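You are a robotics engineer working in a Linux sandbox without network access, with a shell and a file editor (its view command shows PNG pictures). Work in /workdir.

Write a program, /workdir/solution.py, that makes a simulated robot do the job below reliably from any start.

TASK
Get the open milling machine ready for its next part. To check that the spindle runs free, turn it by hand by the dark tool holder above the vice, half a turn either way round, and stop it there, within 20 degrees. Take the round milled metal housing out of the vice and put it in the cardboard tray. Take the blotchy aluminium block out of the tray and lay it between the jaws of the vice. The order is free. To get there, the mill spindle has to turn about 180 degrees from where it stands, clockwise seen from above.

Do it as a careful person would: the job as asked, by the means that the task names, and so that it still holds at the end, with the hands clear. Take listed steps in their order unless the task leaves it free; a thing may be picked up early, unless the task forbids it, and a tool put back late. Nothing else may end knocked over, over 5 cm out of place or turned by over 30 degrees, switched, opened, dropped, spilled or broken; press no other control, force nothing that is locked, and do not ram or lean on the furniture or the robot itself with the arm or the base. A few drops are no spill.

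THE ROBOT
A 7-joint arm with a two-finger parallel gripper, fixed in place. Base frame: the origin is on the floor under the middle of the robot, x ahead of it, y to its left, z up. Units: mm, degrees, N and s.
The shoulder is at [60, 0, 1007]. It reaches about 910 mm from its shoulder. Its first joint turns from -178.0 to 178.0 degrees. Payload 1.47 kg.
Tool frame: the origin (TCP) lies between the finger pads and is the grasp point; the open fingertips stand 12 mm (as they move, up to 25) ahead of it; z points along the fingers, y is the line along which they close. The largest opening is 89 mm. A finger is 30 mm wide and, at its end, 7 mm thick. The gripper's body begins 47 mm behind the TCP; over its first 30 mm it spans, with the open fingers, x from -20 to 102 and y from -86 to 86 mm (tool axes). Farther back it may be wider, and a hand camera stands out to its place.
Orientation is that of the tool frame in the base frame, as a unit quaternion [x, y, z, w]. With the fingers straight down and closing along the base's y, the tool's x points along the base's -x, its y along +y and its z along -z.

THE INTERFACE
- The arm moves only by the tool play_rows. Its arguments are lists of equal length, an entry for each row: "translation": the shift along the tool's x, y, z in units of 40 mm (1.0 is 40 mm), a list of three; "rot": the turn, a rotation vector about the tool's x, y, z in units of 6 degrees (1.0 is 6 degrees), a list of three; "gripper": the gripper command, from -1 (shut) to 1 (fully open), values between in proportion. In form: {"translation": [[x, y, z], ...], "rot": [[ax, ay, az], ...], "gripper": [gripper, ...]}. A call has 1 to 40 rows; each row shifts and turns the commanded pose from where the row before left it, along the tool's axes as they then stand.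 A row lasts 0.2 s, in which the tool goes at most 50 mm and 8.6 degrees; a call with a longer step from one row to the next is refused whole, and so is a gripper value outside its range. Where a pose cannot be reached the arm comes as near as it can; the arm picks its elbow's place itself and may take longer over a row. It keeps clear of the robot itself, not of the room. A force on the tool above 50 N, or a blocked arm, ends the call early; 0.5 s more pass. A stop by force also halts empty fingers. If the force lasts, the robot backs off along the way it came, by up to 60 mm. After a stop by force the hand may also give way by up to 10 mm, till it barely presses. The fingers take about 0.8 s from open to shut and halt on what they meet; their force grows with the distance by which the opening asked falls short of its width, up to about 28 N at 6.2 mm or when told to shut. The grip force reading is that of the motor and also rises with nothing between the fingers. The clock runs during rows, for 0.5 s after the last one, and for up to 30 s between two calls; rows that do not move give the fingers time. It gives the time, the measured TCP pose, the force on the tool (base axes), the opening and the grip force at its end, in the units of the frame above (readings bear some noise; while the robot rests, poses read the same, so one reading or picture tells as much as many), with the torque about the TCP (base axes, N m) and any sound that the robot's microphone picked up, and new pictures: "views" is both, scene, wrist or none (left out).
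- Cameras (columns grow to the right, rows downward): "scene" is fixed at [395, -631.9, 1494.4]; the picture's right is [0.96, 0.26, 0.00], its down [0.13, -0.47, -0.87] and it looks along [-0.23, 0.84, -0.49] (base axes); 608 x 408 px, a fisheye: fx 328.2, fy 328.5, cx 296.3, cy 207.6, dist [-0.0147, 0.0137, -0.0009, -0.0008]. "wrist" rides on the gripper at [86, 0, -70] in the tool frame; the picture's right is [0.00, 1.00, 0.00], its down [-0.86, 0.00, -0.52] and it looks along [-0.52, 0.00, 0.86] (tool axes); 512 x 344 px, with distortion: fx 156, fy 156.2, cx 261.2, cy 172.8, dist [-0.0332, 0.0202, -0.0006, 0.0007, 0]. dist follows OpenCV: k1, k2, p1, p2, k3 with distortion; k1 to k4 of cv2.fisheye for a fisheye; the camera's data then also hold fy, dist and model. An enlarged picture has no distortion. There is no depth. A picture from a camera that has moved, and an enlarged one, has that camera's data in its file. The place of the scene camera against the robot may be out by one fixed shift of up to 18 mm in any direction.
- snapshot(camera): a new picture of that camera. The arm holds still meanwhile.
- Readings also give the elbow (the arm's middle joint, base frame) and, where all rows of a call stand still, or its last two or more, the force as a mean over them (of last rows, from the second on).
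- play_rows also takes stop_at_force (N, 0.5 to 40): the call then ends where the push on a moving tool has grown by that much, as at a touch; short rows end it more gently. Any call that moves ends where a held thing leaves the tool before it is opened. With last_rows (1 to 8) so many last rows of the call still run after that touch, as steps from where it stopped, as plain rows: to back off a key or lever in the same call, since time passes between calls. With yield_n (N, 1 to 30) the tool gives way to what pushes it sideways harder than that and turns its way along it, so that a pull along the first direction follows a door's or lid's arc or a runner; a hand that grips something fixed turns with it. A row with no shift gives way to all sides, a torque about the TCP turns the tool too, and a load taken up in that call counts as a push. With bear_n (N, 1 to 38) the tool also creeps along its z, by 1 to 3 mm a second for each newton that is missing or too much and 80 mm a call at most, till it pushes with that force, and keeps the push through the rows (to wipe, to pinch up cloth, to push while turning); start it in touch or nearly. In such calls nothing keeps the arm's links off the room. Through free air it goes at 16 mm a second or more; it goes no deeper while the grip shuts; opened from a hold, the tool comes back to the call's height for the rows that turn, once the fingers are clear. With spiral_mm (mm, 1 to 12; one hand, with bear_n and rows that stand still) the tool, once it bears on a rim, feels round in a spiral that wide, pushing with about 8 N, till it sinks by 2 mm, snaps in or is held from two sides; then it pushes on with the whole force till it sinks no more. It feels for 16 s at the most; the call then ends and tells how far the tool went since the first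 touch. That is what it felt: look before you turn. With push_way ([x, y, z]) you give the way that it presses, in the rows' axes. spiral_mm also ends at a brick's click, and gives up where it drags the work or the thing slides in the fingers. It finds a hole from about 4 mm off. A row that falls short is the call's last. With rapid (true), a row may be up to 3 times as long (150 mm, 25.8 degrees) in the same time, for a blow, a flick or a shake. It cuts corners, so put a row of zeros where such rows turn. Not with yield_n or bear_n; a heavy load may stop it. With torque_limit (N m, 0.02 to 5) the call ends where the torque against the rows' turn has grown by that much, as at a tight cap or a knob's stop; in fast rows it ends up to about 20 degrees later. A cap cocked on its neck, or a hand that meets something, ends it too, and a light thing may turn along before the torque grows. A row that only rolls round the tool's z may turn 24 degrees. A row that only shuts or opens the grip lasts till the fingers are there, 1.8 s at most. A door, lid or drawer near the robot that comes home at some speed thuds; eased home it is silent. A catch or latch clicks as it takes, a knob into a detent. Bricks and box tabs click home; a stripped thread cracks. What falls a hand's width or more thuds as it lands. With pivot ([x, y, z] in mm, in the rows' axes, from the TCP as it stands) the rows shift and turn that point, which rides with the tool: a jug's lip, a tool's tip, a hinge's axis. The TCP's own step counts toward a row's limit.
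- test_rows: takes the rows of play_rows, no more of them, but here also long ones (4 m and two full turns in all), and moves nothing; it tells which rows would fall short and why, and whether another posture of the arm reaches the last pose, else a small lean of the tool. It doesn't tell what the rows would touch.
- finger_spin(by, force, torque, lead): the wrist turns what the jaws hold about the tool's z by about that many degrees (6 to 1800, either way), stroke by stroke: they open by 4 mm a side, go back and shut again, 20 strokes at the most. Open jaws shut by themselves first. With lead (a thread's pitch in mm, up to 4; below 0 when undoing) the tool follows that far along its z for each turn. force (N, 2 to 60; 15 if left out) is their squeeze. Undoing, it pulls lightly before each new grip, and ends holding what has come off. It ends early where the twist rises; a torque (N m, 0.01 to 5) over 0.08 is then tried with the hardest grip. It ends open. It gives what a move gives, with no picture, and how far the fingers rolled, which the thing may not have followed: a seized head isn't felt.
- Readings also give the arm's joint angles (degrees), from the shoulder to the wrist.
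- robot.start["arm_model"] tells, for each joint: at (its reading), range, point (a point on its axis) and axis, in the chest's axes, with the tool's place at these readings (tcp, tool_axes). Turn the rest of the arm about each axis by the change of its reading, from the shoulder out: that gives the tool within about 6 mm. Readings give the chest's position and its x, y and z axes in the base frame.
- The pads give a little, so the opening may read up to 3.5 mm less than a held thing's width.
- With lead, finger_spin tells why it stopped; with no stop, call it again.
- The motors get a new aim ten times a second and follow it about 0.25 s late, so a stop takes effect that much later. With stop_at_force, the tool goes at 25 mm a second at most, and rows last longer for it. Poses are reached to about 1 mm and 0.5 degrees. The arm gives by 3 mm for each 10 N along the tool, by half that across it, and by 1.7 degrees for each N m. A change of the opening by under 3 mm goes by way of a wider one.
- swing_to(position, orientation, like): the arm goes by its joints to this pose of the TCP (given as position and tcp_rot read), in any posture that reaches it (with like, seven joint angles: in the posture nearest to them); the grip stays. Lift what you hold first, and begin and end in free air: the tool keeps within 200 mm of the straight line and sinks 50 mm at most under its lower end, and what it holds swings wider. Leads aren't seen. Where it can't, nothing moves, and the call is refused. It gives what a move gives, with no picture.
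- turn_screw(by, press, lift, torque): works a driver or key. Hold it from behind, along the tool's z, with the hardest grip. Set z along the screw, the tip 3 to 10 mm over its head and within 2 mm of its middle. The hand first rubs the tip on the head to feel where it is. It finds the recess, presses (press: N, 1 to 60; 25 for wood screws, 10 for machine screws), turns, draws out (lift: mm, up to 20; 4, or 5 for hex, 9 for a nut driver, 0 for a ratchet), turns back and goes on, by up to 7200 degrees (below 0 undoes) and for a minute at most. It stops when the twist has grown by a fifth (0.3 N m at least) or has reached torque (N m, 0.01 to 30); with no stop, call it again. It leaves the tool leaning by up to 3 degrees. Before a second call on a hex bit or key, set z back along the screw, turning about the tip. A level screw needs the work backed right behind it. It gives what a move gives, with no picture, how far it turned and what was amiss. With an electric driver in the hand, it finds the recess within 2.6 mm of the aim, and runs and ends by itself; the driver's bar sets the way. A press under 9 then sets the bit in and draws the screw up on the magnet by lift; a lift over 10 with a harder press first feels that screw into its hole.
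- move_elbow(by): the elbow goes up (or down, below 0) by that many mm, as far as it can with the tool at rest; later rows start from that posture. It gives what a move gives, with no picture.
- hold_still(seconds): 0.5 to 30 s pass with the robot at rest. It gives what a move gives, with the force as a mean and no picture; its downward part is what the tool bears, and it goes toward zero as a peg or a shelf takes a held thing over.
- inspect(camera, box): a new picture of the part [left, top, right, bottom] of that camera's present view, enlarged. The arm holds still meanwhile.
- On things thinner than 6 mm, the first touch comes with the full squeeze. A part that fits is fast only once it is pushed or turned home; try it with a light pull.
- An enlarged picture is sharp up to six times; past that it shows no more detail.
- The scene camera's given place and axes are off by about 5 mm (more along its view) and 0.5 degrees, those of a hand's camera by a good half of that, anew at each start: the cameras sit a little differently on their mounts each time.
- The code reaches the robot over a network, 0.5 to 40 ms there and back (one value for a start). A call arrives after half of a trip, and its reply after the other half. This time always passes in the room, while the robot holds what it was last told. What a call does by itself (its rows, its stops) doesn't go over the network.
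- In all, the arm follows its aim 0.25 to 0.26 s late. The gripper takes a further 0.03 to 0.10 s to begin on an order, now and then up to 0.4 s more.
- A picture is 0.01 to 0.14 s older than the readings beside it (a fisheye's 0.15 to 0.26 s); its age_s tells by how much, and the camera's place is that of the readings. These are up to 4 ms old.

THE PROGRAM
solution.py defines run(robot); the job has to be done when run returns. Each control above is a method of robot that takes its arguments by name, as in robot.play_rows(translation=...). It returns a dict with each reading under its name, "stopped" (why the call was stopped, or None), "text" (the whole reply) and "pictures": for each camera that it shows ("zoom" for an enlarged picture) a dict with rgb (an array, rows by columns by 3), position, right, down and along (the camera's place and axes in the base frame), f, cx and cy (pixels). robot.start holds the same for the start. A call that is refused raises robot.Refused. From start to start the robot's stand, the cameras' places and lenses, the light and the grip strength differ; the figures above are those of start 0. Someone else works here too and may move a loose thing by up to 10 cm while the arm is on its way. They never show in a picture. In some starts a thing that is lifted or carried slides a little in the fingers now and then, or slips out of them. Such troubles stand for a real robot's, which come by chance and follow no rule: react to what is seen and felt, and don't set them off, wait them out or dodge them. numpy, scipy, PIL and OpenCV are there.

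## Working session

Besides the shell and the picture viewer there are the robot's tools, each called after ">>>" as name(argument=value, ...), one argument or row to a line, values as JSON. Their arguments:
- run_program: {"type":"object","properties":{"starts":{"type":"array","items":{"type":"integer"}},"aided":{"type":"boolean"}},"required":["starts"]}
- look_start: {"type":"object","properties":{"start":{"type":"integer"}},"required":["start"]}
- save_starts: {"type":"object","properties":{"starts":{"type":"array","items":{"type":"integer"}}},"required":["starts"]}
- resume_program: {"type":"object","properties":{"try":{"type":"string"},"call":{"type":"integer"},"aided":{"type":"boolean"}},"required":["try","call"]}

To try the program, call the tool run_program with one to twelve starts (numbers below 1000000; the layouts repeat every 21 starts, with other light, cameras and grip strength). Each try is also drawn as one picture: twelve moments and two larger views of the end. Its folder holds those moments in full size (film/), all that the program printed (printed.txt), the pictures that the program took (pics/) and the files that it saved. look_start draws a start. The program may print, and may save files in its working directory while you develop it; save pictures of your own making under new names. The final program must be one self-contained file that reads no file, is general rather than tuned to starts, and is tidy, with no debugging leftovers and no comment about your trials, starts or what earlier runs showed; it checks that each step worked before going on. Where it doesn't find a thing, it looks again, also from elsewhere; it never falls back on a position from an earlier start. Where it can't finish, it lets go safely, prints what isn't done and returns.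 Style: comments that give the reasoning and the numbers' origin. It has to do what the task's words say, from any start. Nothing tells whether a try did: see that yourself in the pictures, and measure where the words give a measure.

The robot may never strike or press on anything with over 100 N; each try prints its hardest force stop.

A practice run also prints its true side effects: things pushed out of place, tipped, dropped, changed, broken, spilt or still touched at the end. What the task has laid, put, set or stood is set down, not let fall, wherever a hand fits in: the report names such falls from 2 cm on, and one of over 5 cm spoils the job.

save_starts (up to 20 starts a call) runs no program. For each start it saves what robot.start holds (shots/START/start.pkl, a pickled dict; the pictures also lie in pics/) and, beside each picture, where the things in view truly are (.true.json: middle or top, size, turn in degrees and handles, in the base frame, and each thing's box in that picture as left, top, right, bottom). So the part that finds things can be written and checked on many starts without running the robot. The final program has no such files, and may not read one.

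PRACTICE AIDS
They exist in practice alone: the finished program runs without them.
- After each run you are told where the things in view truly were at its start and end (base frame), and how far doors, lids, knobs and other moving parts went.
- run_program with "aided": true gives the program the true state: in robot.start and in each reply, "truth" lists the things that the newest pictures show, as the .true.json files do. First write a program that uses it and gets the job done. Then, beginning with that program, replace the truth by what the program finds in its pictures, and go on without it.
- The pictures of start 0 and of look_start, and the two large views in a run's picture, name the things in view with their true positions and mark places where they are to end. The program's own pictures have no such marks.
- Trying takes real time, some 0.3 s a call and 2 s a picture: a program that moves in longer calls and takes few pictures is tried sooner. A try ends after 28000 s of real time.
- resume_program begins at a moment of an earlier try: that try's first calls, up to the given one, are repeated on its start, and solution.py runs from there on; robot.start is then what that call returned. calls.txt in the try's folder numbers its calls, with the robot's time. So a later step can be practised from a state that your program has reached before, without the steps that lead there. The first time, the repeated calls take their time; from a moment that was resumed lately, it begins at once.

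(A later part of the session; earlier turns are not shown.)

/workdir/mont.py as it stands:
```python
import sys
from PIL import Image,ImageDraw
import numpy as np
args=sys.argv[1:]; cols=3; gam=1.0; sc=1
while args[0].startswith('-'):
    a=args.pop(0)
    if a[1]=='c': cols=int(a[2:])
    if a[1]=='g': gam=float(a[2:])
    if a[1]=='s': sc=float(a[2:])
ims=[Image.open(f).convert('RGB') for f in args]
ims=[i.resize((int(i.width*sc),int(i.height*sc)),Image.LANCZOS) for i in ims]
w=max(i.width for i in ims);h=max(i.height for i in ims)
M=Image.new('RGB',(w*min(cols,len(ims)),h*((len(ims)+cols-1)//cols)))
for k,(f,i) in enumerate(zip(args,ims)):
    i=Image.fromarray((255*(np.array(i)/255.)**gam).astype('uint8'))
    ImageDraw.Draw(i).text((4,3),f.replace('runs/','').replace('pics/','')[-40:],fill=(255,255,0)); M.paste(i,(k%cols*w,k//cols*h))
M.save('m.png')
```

View /workdir/runs/078_start61/film.png

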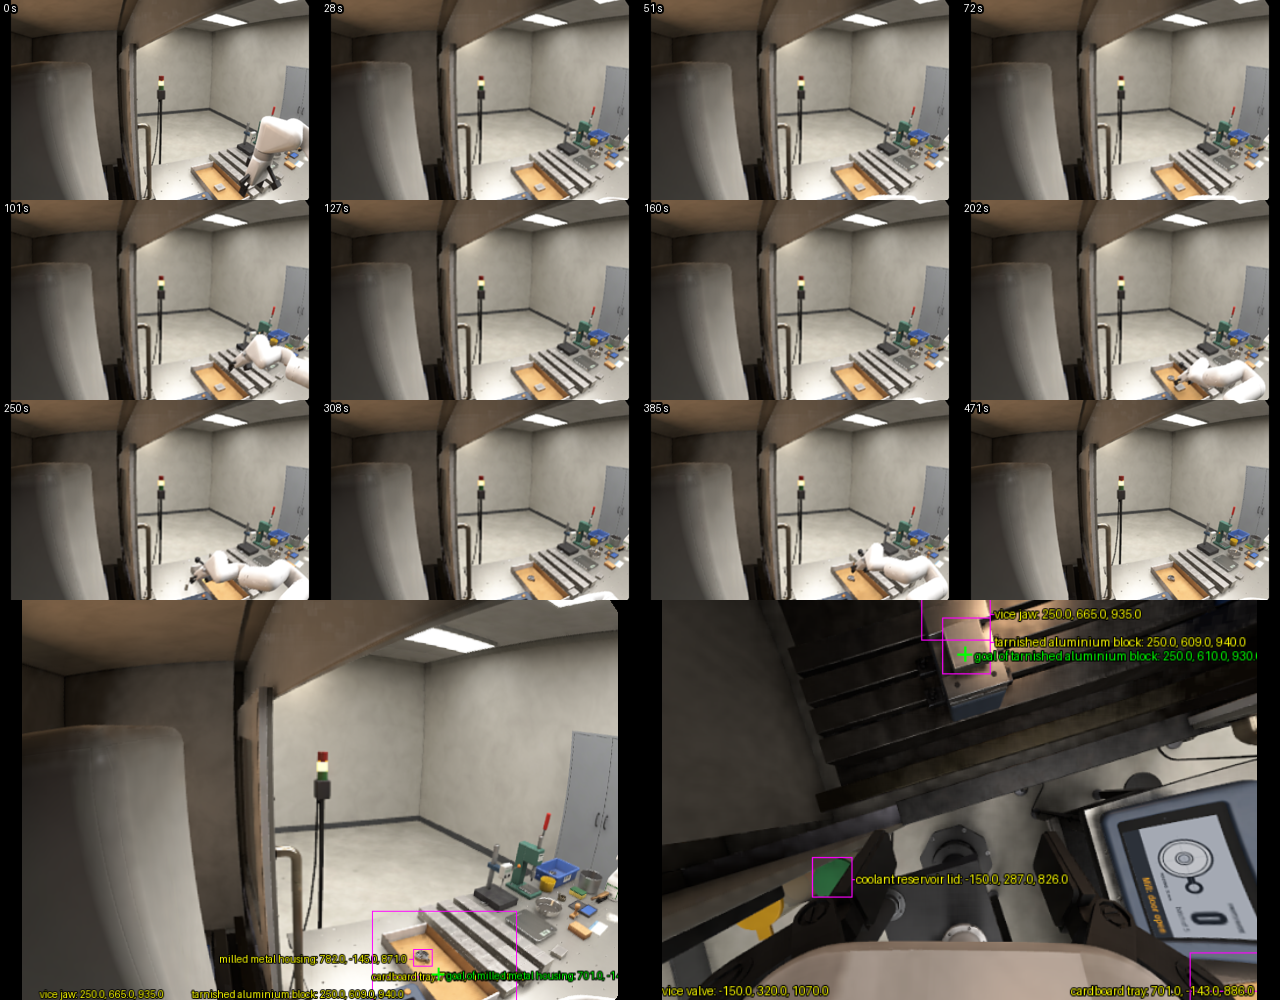

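```bash
cd /workdir && ls runs/078_start61/pics/*.png | wc -l; ls runs/078_start61/pics/*.png | sed 's/.*\///' | tr '\n' ' '; echo; python mont.py -s0.8 $(ls runs/078_start1093/pics/*_zoom.png | tail -5) runs/078_start1093/film/11_*.png
```

```text
180
000_scene.png 000_wrist.png 001_wrist.png 002_zoom.png 003_zoom.png 004_zoom.png 006_wrist.png 007_zoom.png 010_wrist.png 011_zoom.png 012_zoom.png 013_zoom.png 015_wrist.png 016_zoom.png 020_zoom.png 022_zoom.png 026_zoom.png 028_zoom.png 030_zoom.png 035_zoom.png 039_zoom.png 041_zoom.png 043_zoom.png 050_zoom.png 056_zoom.png 062_zoom.png 068_zoom.png 075_zoom.png 081_zoom.png 088_wrist.png 092_wrist.png 095_wrist.png 099_wrist.png 101_wrist.png 104_wrist.png 108_zoom.png 110_zoom.png 114_zoom.png 133_zoom.png 135_zoom.png 139_zoom.png 157_wrist.png 160_zoom.png 162_zoom.png 165_wrist.png 168_zoom.png 170_zoom.png 174_zoom.png 190_wrist.png 193_wrist.png 196_wrist.png 200_wrist.png 203_zoom.png 204_zoom.png 205_zoom.png 206_zoom.png 207_zoom.png 208_zoom.png 209_zoom.png 210_zoom.png 211_zoom.png 212_zoom.png 213_zoom.png 214_zoom.png 217_zoom.png 220_zoom.png 236_zoom.png 237_zoom.png 238_zoom.png 239_zoom.png 240_zoom.png 241_zoom.png 242_zoom.png 243_zoom.png 244_zoom.png 245_zoom.png 247_zoom.png 250_wrist.png 254_wrist.png 257_wrist.png 260_wrist.png 264_zoom.png 265_zoom.png 266_zoom.png 267_zoom.png 268_zoom.png 269_zoom.png 270_zoom.png 271_zoom.png 272_zoom.png 273_zoom.png 275_zoom.png 278_zoom.png 279_zoom.png 280_zoom.png 281_zoom.png 282_zoom.png 283_zoom.png 284_zoom.png 285_zoom.png 286_zoom.png 287_zoom.png 289_zoom.png 293_zoom.png 294_zoom.png 295_zoom.png 296_zoom.png 297_zoom.png 298_zoom.png 299_zoom.png 300_zoom.png 301_zoom.png 302_zoom.png 305_zoom.png 306_zoom.png 307_zoom.png 309_zoom.png 310_zoom.png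 311_zoom.png 312_zoom.png 313_zoom.png 314_zoom.png 315_zoom.png 317_zoom.png 320_zoom.png 321_zoom.png 322_zoom.png 323_zoom.png 324_zoom.png 325_zoom.png 326_zoom.png 327_zoom.png 328_zoom.png 329_zoom.png 332_zoom.png 333_zoom.png 334_zoom.png 336_zoom.png 337_zoom.png 338_zoom.png 339_zoom.png 340_zoom.png 341_zoom.png 342_zoom.png 345_zoom.png 346_zoom.png 347_zoom.png 348_zoom.png 349_zoom.png 350_zoom.png 351_zoom.png 352_zoom.png 353_zoom.png 354_zoom.png 356_wrist.png 360_zoom.png 361_zoom.png 362_zoom.png 363_zoom.png 364_zoom.png 365_zoom.png 366_zoom.png 367_zoom.png 368_zoom.png 369_zoom.png 372_zoom.png 373_zoom.png 374_zoom.png 375_zoom.png 376_zoom.png 377_zoom.png 378_zoom.png 379_zoom.png 380_zoom.png 381_zoom.png 409_zoom.png 411_zoom.png 414_zoom.png 431_zoom.png 433_zoom.png 
```

View /workdir/m.png

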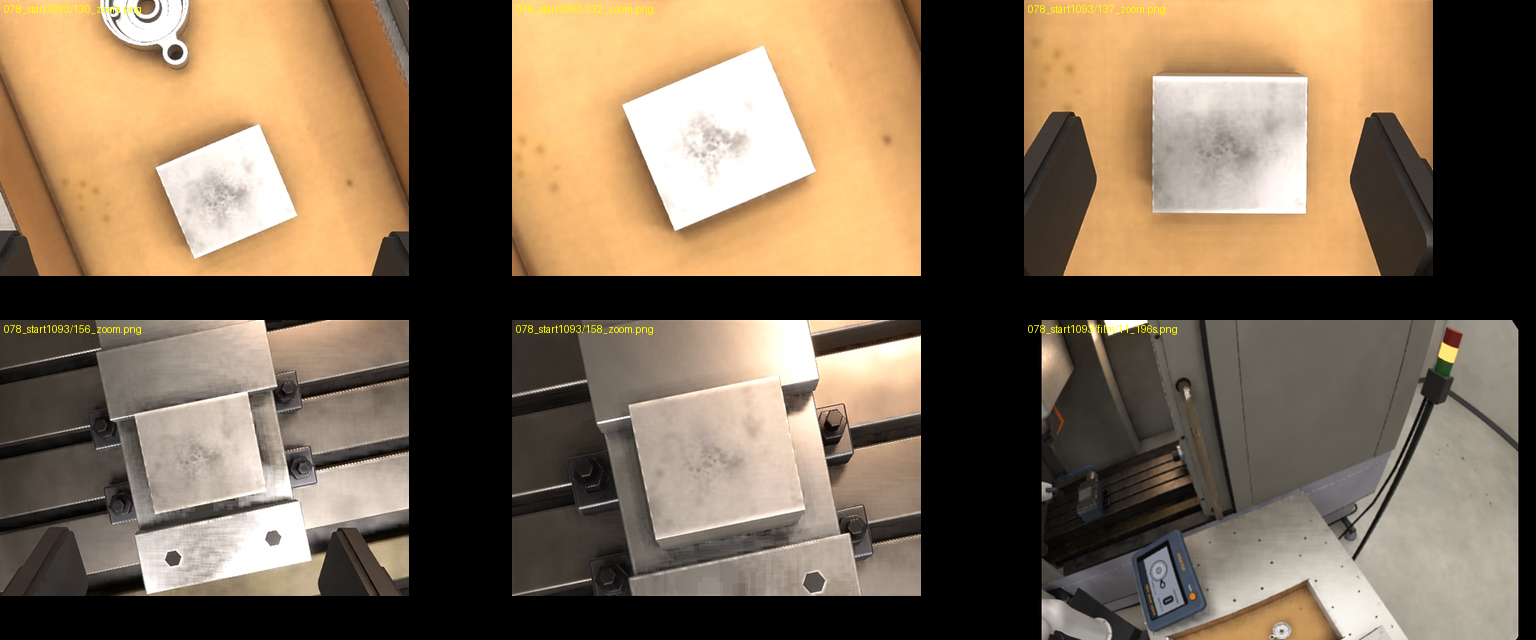

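```bash
cd /workdir && P=runs/078_start61/pics; python mont.py -s0.6 $P/174_zoom.png $P/193_wrist.png $P/196_wrist.png $P/203_zoom.png $P/214_zoom.png $P/217_zoom.png $P/220_zoom.png $P/236_zoom.png $P/237_zoom.png $P/250_wrist.png $P/264_zoom.png $P/372_zoom.png $P/373_zoom.png $P/409_zoom.png $P/414_zoom.png $P/431_zoom.png
```

```text
(no output)
```

View /workdir/m.png

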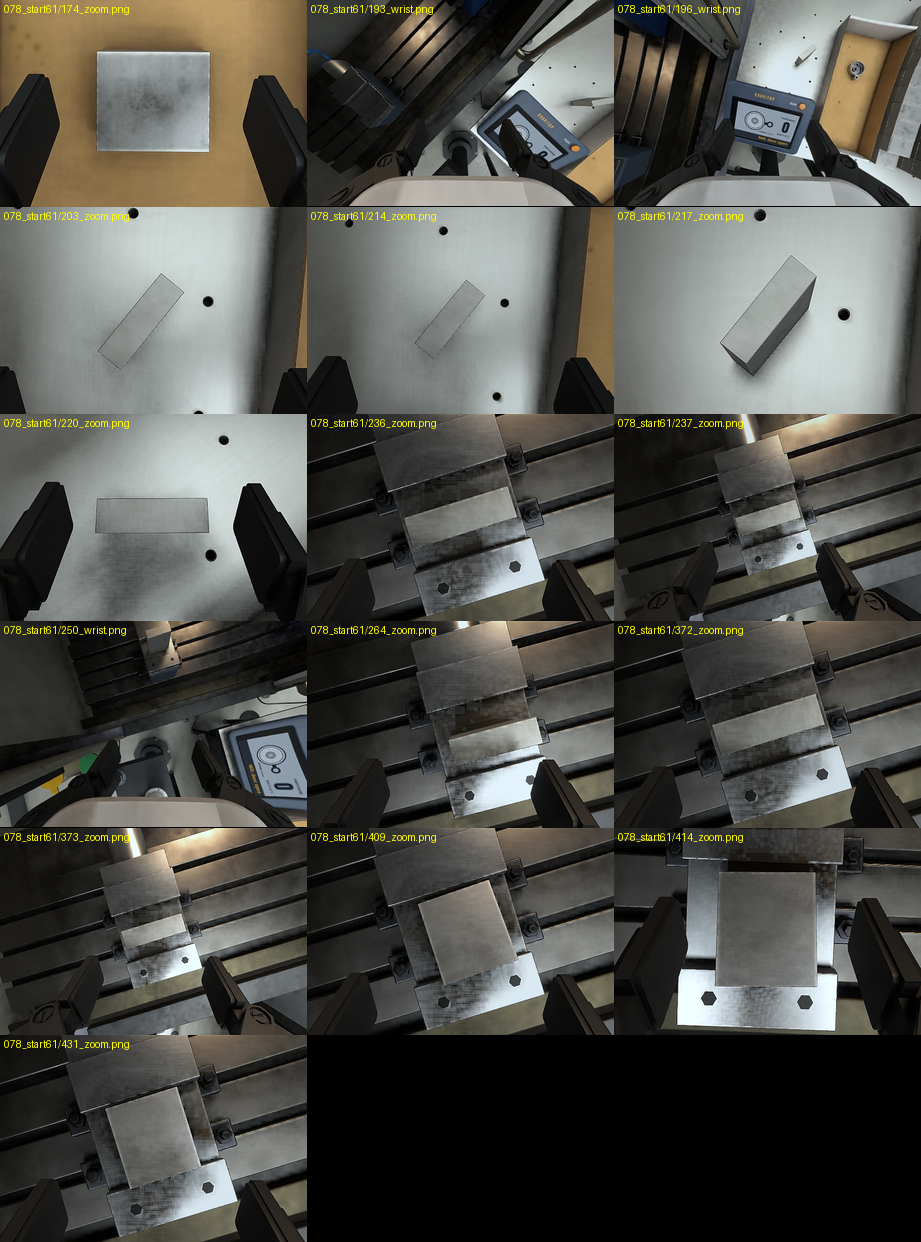

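```bash
cd /workdir && grep -c slipped runs/07[78]_*/printed.txt | grep -v ':0'; cat runs/07[78]_*/printed.txt | sort | uniq -c; for r in 077_start43 077_start13 078_start397 078_start182 078_start183 077_start1053; do echo $r $(ls runs/$r/pics/*.png | sed 's/.*\///;s/.png//' | tail -n +24 | tr '\n' ' '); done; cmp solution.py runs/078_start185/solution.py && echo same-as-run
```

```text
runs/077_start1053/printed.txt:2
runs/077_start13/printed.txt:1
runs/077_start43/printed.txt:1
runs/078_start182/printed.txt:1
runs/078_start183/printed.txt:1
runs/078_start397/printed.txt:1
runs/078_start61/printed.txt:2
     24 The machine is ready.
      1 Trying again: the block met something above the jaws
      9 Trying again: the part slipped out of the fingers
077_start43 088_wrist 090_wrist 094_zoom 096_zoom 100_zoom 118_wrist 122_zoom 124_zoom 126_wrist 130_zoom 132_zoom 137_zoom 156_zoom 158_zoom
077_start13 089_wrist 091_wrist 095_zoom 097_zoom 101_zoom 119_wrist 123_zoom 125_zoom 127_wrist 131_zoom 133_zoom 137_zoom 152_wrist 155_zoom 158_zoom 161_zoom 179_zoom 182_zoom
078_start397 031_wrist 032_zoom 035_zoom 038_zoom 041_zoom 044_zoom 046_zoom 051_zoom 054_zoom 056_zoom 059_zoom 065_zoom 071_zoom 078_zoom 084_zoom 090_zoom 097_zoom 104_wrist 108_wrist 111_wrist 115_wrist 117_wrist 119_wrist 123_zoom 125_zoom 129_zoom 145_zoom 147_zoom 151_zoom 169_wrist 172_zoom 174_zoom 176_wrist 180_zoom 182_zoom 185_zoom 203_zoom 205_zoom
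078_start182 088_wrist 090_wrist 094_zoom 096_zoom 100_zoom 117_zoom 119_zoom 123_zoom 141_wrist 145_zoom 147_zoom 149_wrist 152_zoom 154_zoom 158_zoom 176_zoom 178_zoom
078_start183 087_wrist 090_wrist 094_zoom 096_zoom 100_zoom 118_wrist 122_zoom 124_zoom 126_wrist 130_zoom 132_zoom 136_zoom 152_wrist 155_wrist 159_wrist 162_wrist 165_zoom 166_zoom 168_zoom 170_zoom 173_zoom 191_zoom 193_zoom
077_start1053 088_wrist 090_wrist 094_zoom 096_zoom 100_zoom 120_wrist 123_zoom 125_zoom 128_wrist 131_zoom 133_zoom 137_zoom 155_wrist 159_zoom 161_zoom 164_zoom 180_wrist 184_wrist 187_wrist 190_wrist 194_zoom 195_zoom 196_zoom 197_zoom 198_zoom 199_zoom 200_zoom 201_zoom 202_zoom 203_zoom 206_zoom 208_zoom 212_zoom 235_wrist 238_wrist 242_wrist 245_wrist 248_zoom 249_zoom 250_zoom 251_zoom 252_zoom 253_zoom 254_zoom 255_zoom 256_zoom 257_zoom 260_zoom 263_zoom 266_zoom 281_zoom 283_zoom
same-as-run
```

```bash
cd /workdir && python mont.py -s0.6 runs/077_start43/pics/156_zoom.png runs/077_start13/pics/155_zoom.png runs/078_start397/pics/145_zoom.png runs/078_start182/pics/117_zoom.png runs/078_start183/pics/159_wrist.png runs/078_start183/pics/165_zoom.png runs/077_start1053/pics/159_zoom.png runs/077_start1053/pics/208_zoom.png runs/077_start1053/pics/212_zoom.png runs/077_start1053/pics/260_zoom.png runs/077_start1053/pics/266_zoom.png runs/078_start61/pics/133_zoom.png; sed -n '/^11[0-9] /,$p' runs/077_start43/calls.txt | tr '\n' ';'
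```

```text
110 158.1 s play_rows;111 160.3 s swing_to;112 164.3 s play_rows;113 164.3 s inspect;114 166.6 s play_rows;115 168.6 s play_rows;116 169.3 s play_rows;117 170.8 s play_rows;118 171.8 s play_rows;119 179.0 s play_rows;120 181.2 s play_rows;121 182.7 s play_rows;122 183.8 s hold_still;123 185.2 s play_rows;124 186.1 s play_rows;125 187.2 s play_rows;126 188.5 s play_rows;127 189.7 s play_rows;128 190.5 s play_rows;129 190.5 s inspect;130 191.6 s play_rows;131 191.6 s inspect;132 192.9 s play_rows;133 194.5 s play_rows;134 195.7 s swing_to;
```

View /workdir/m.png

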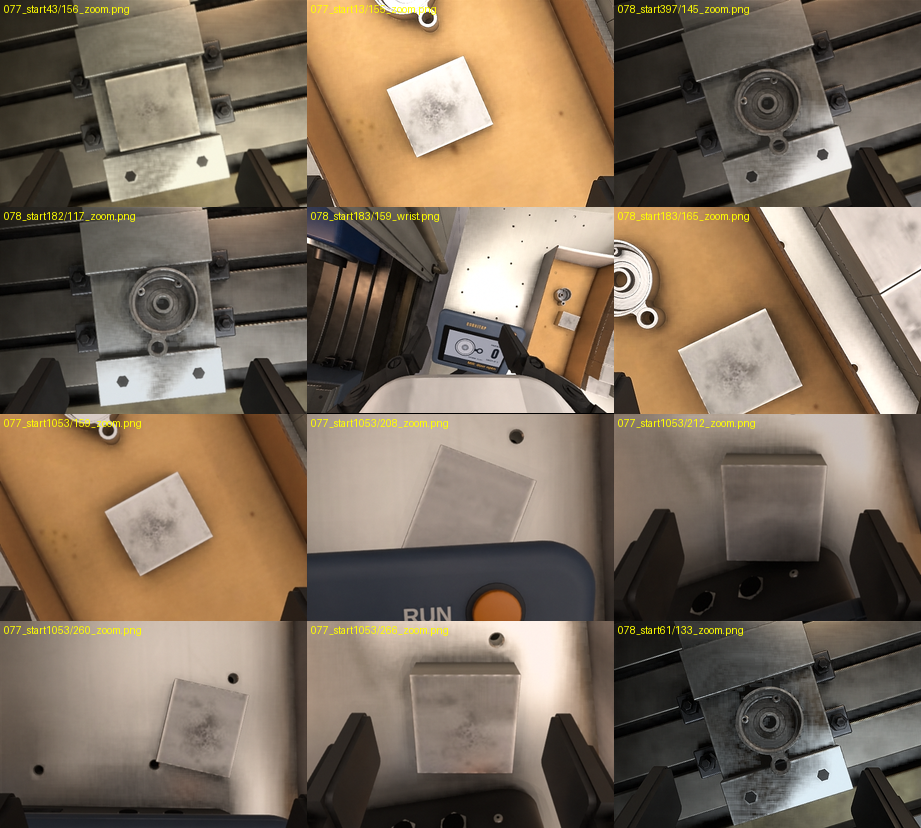

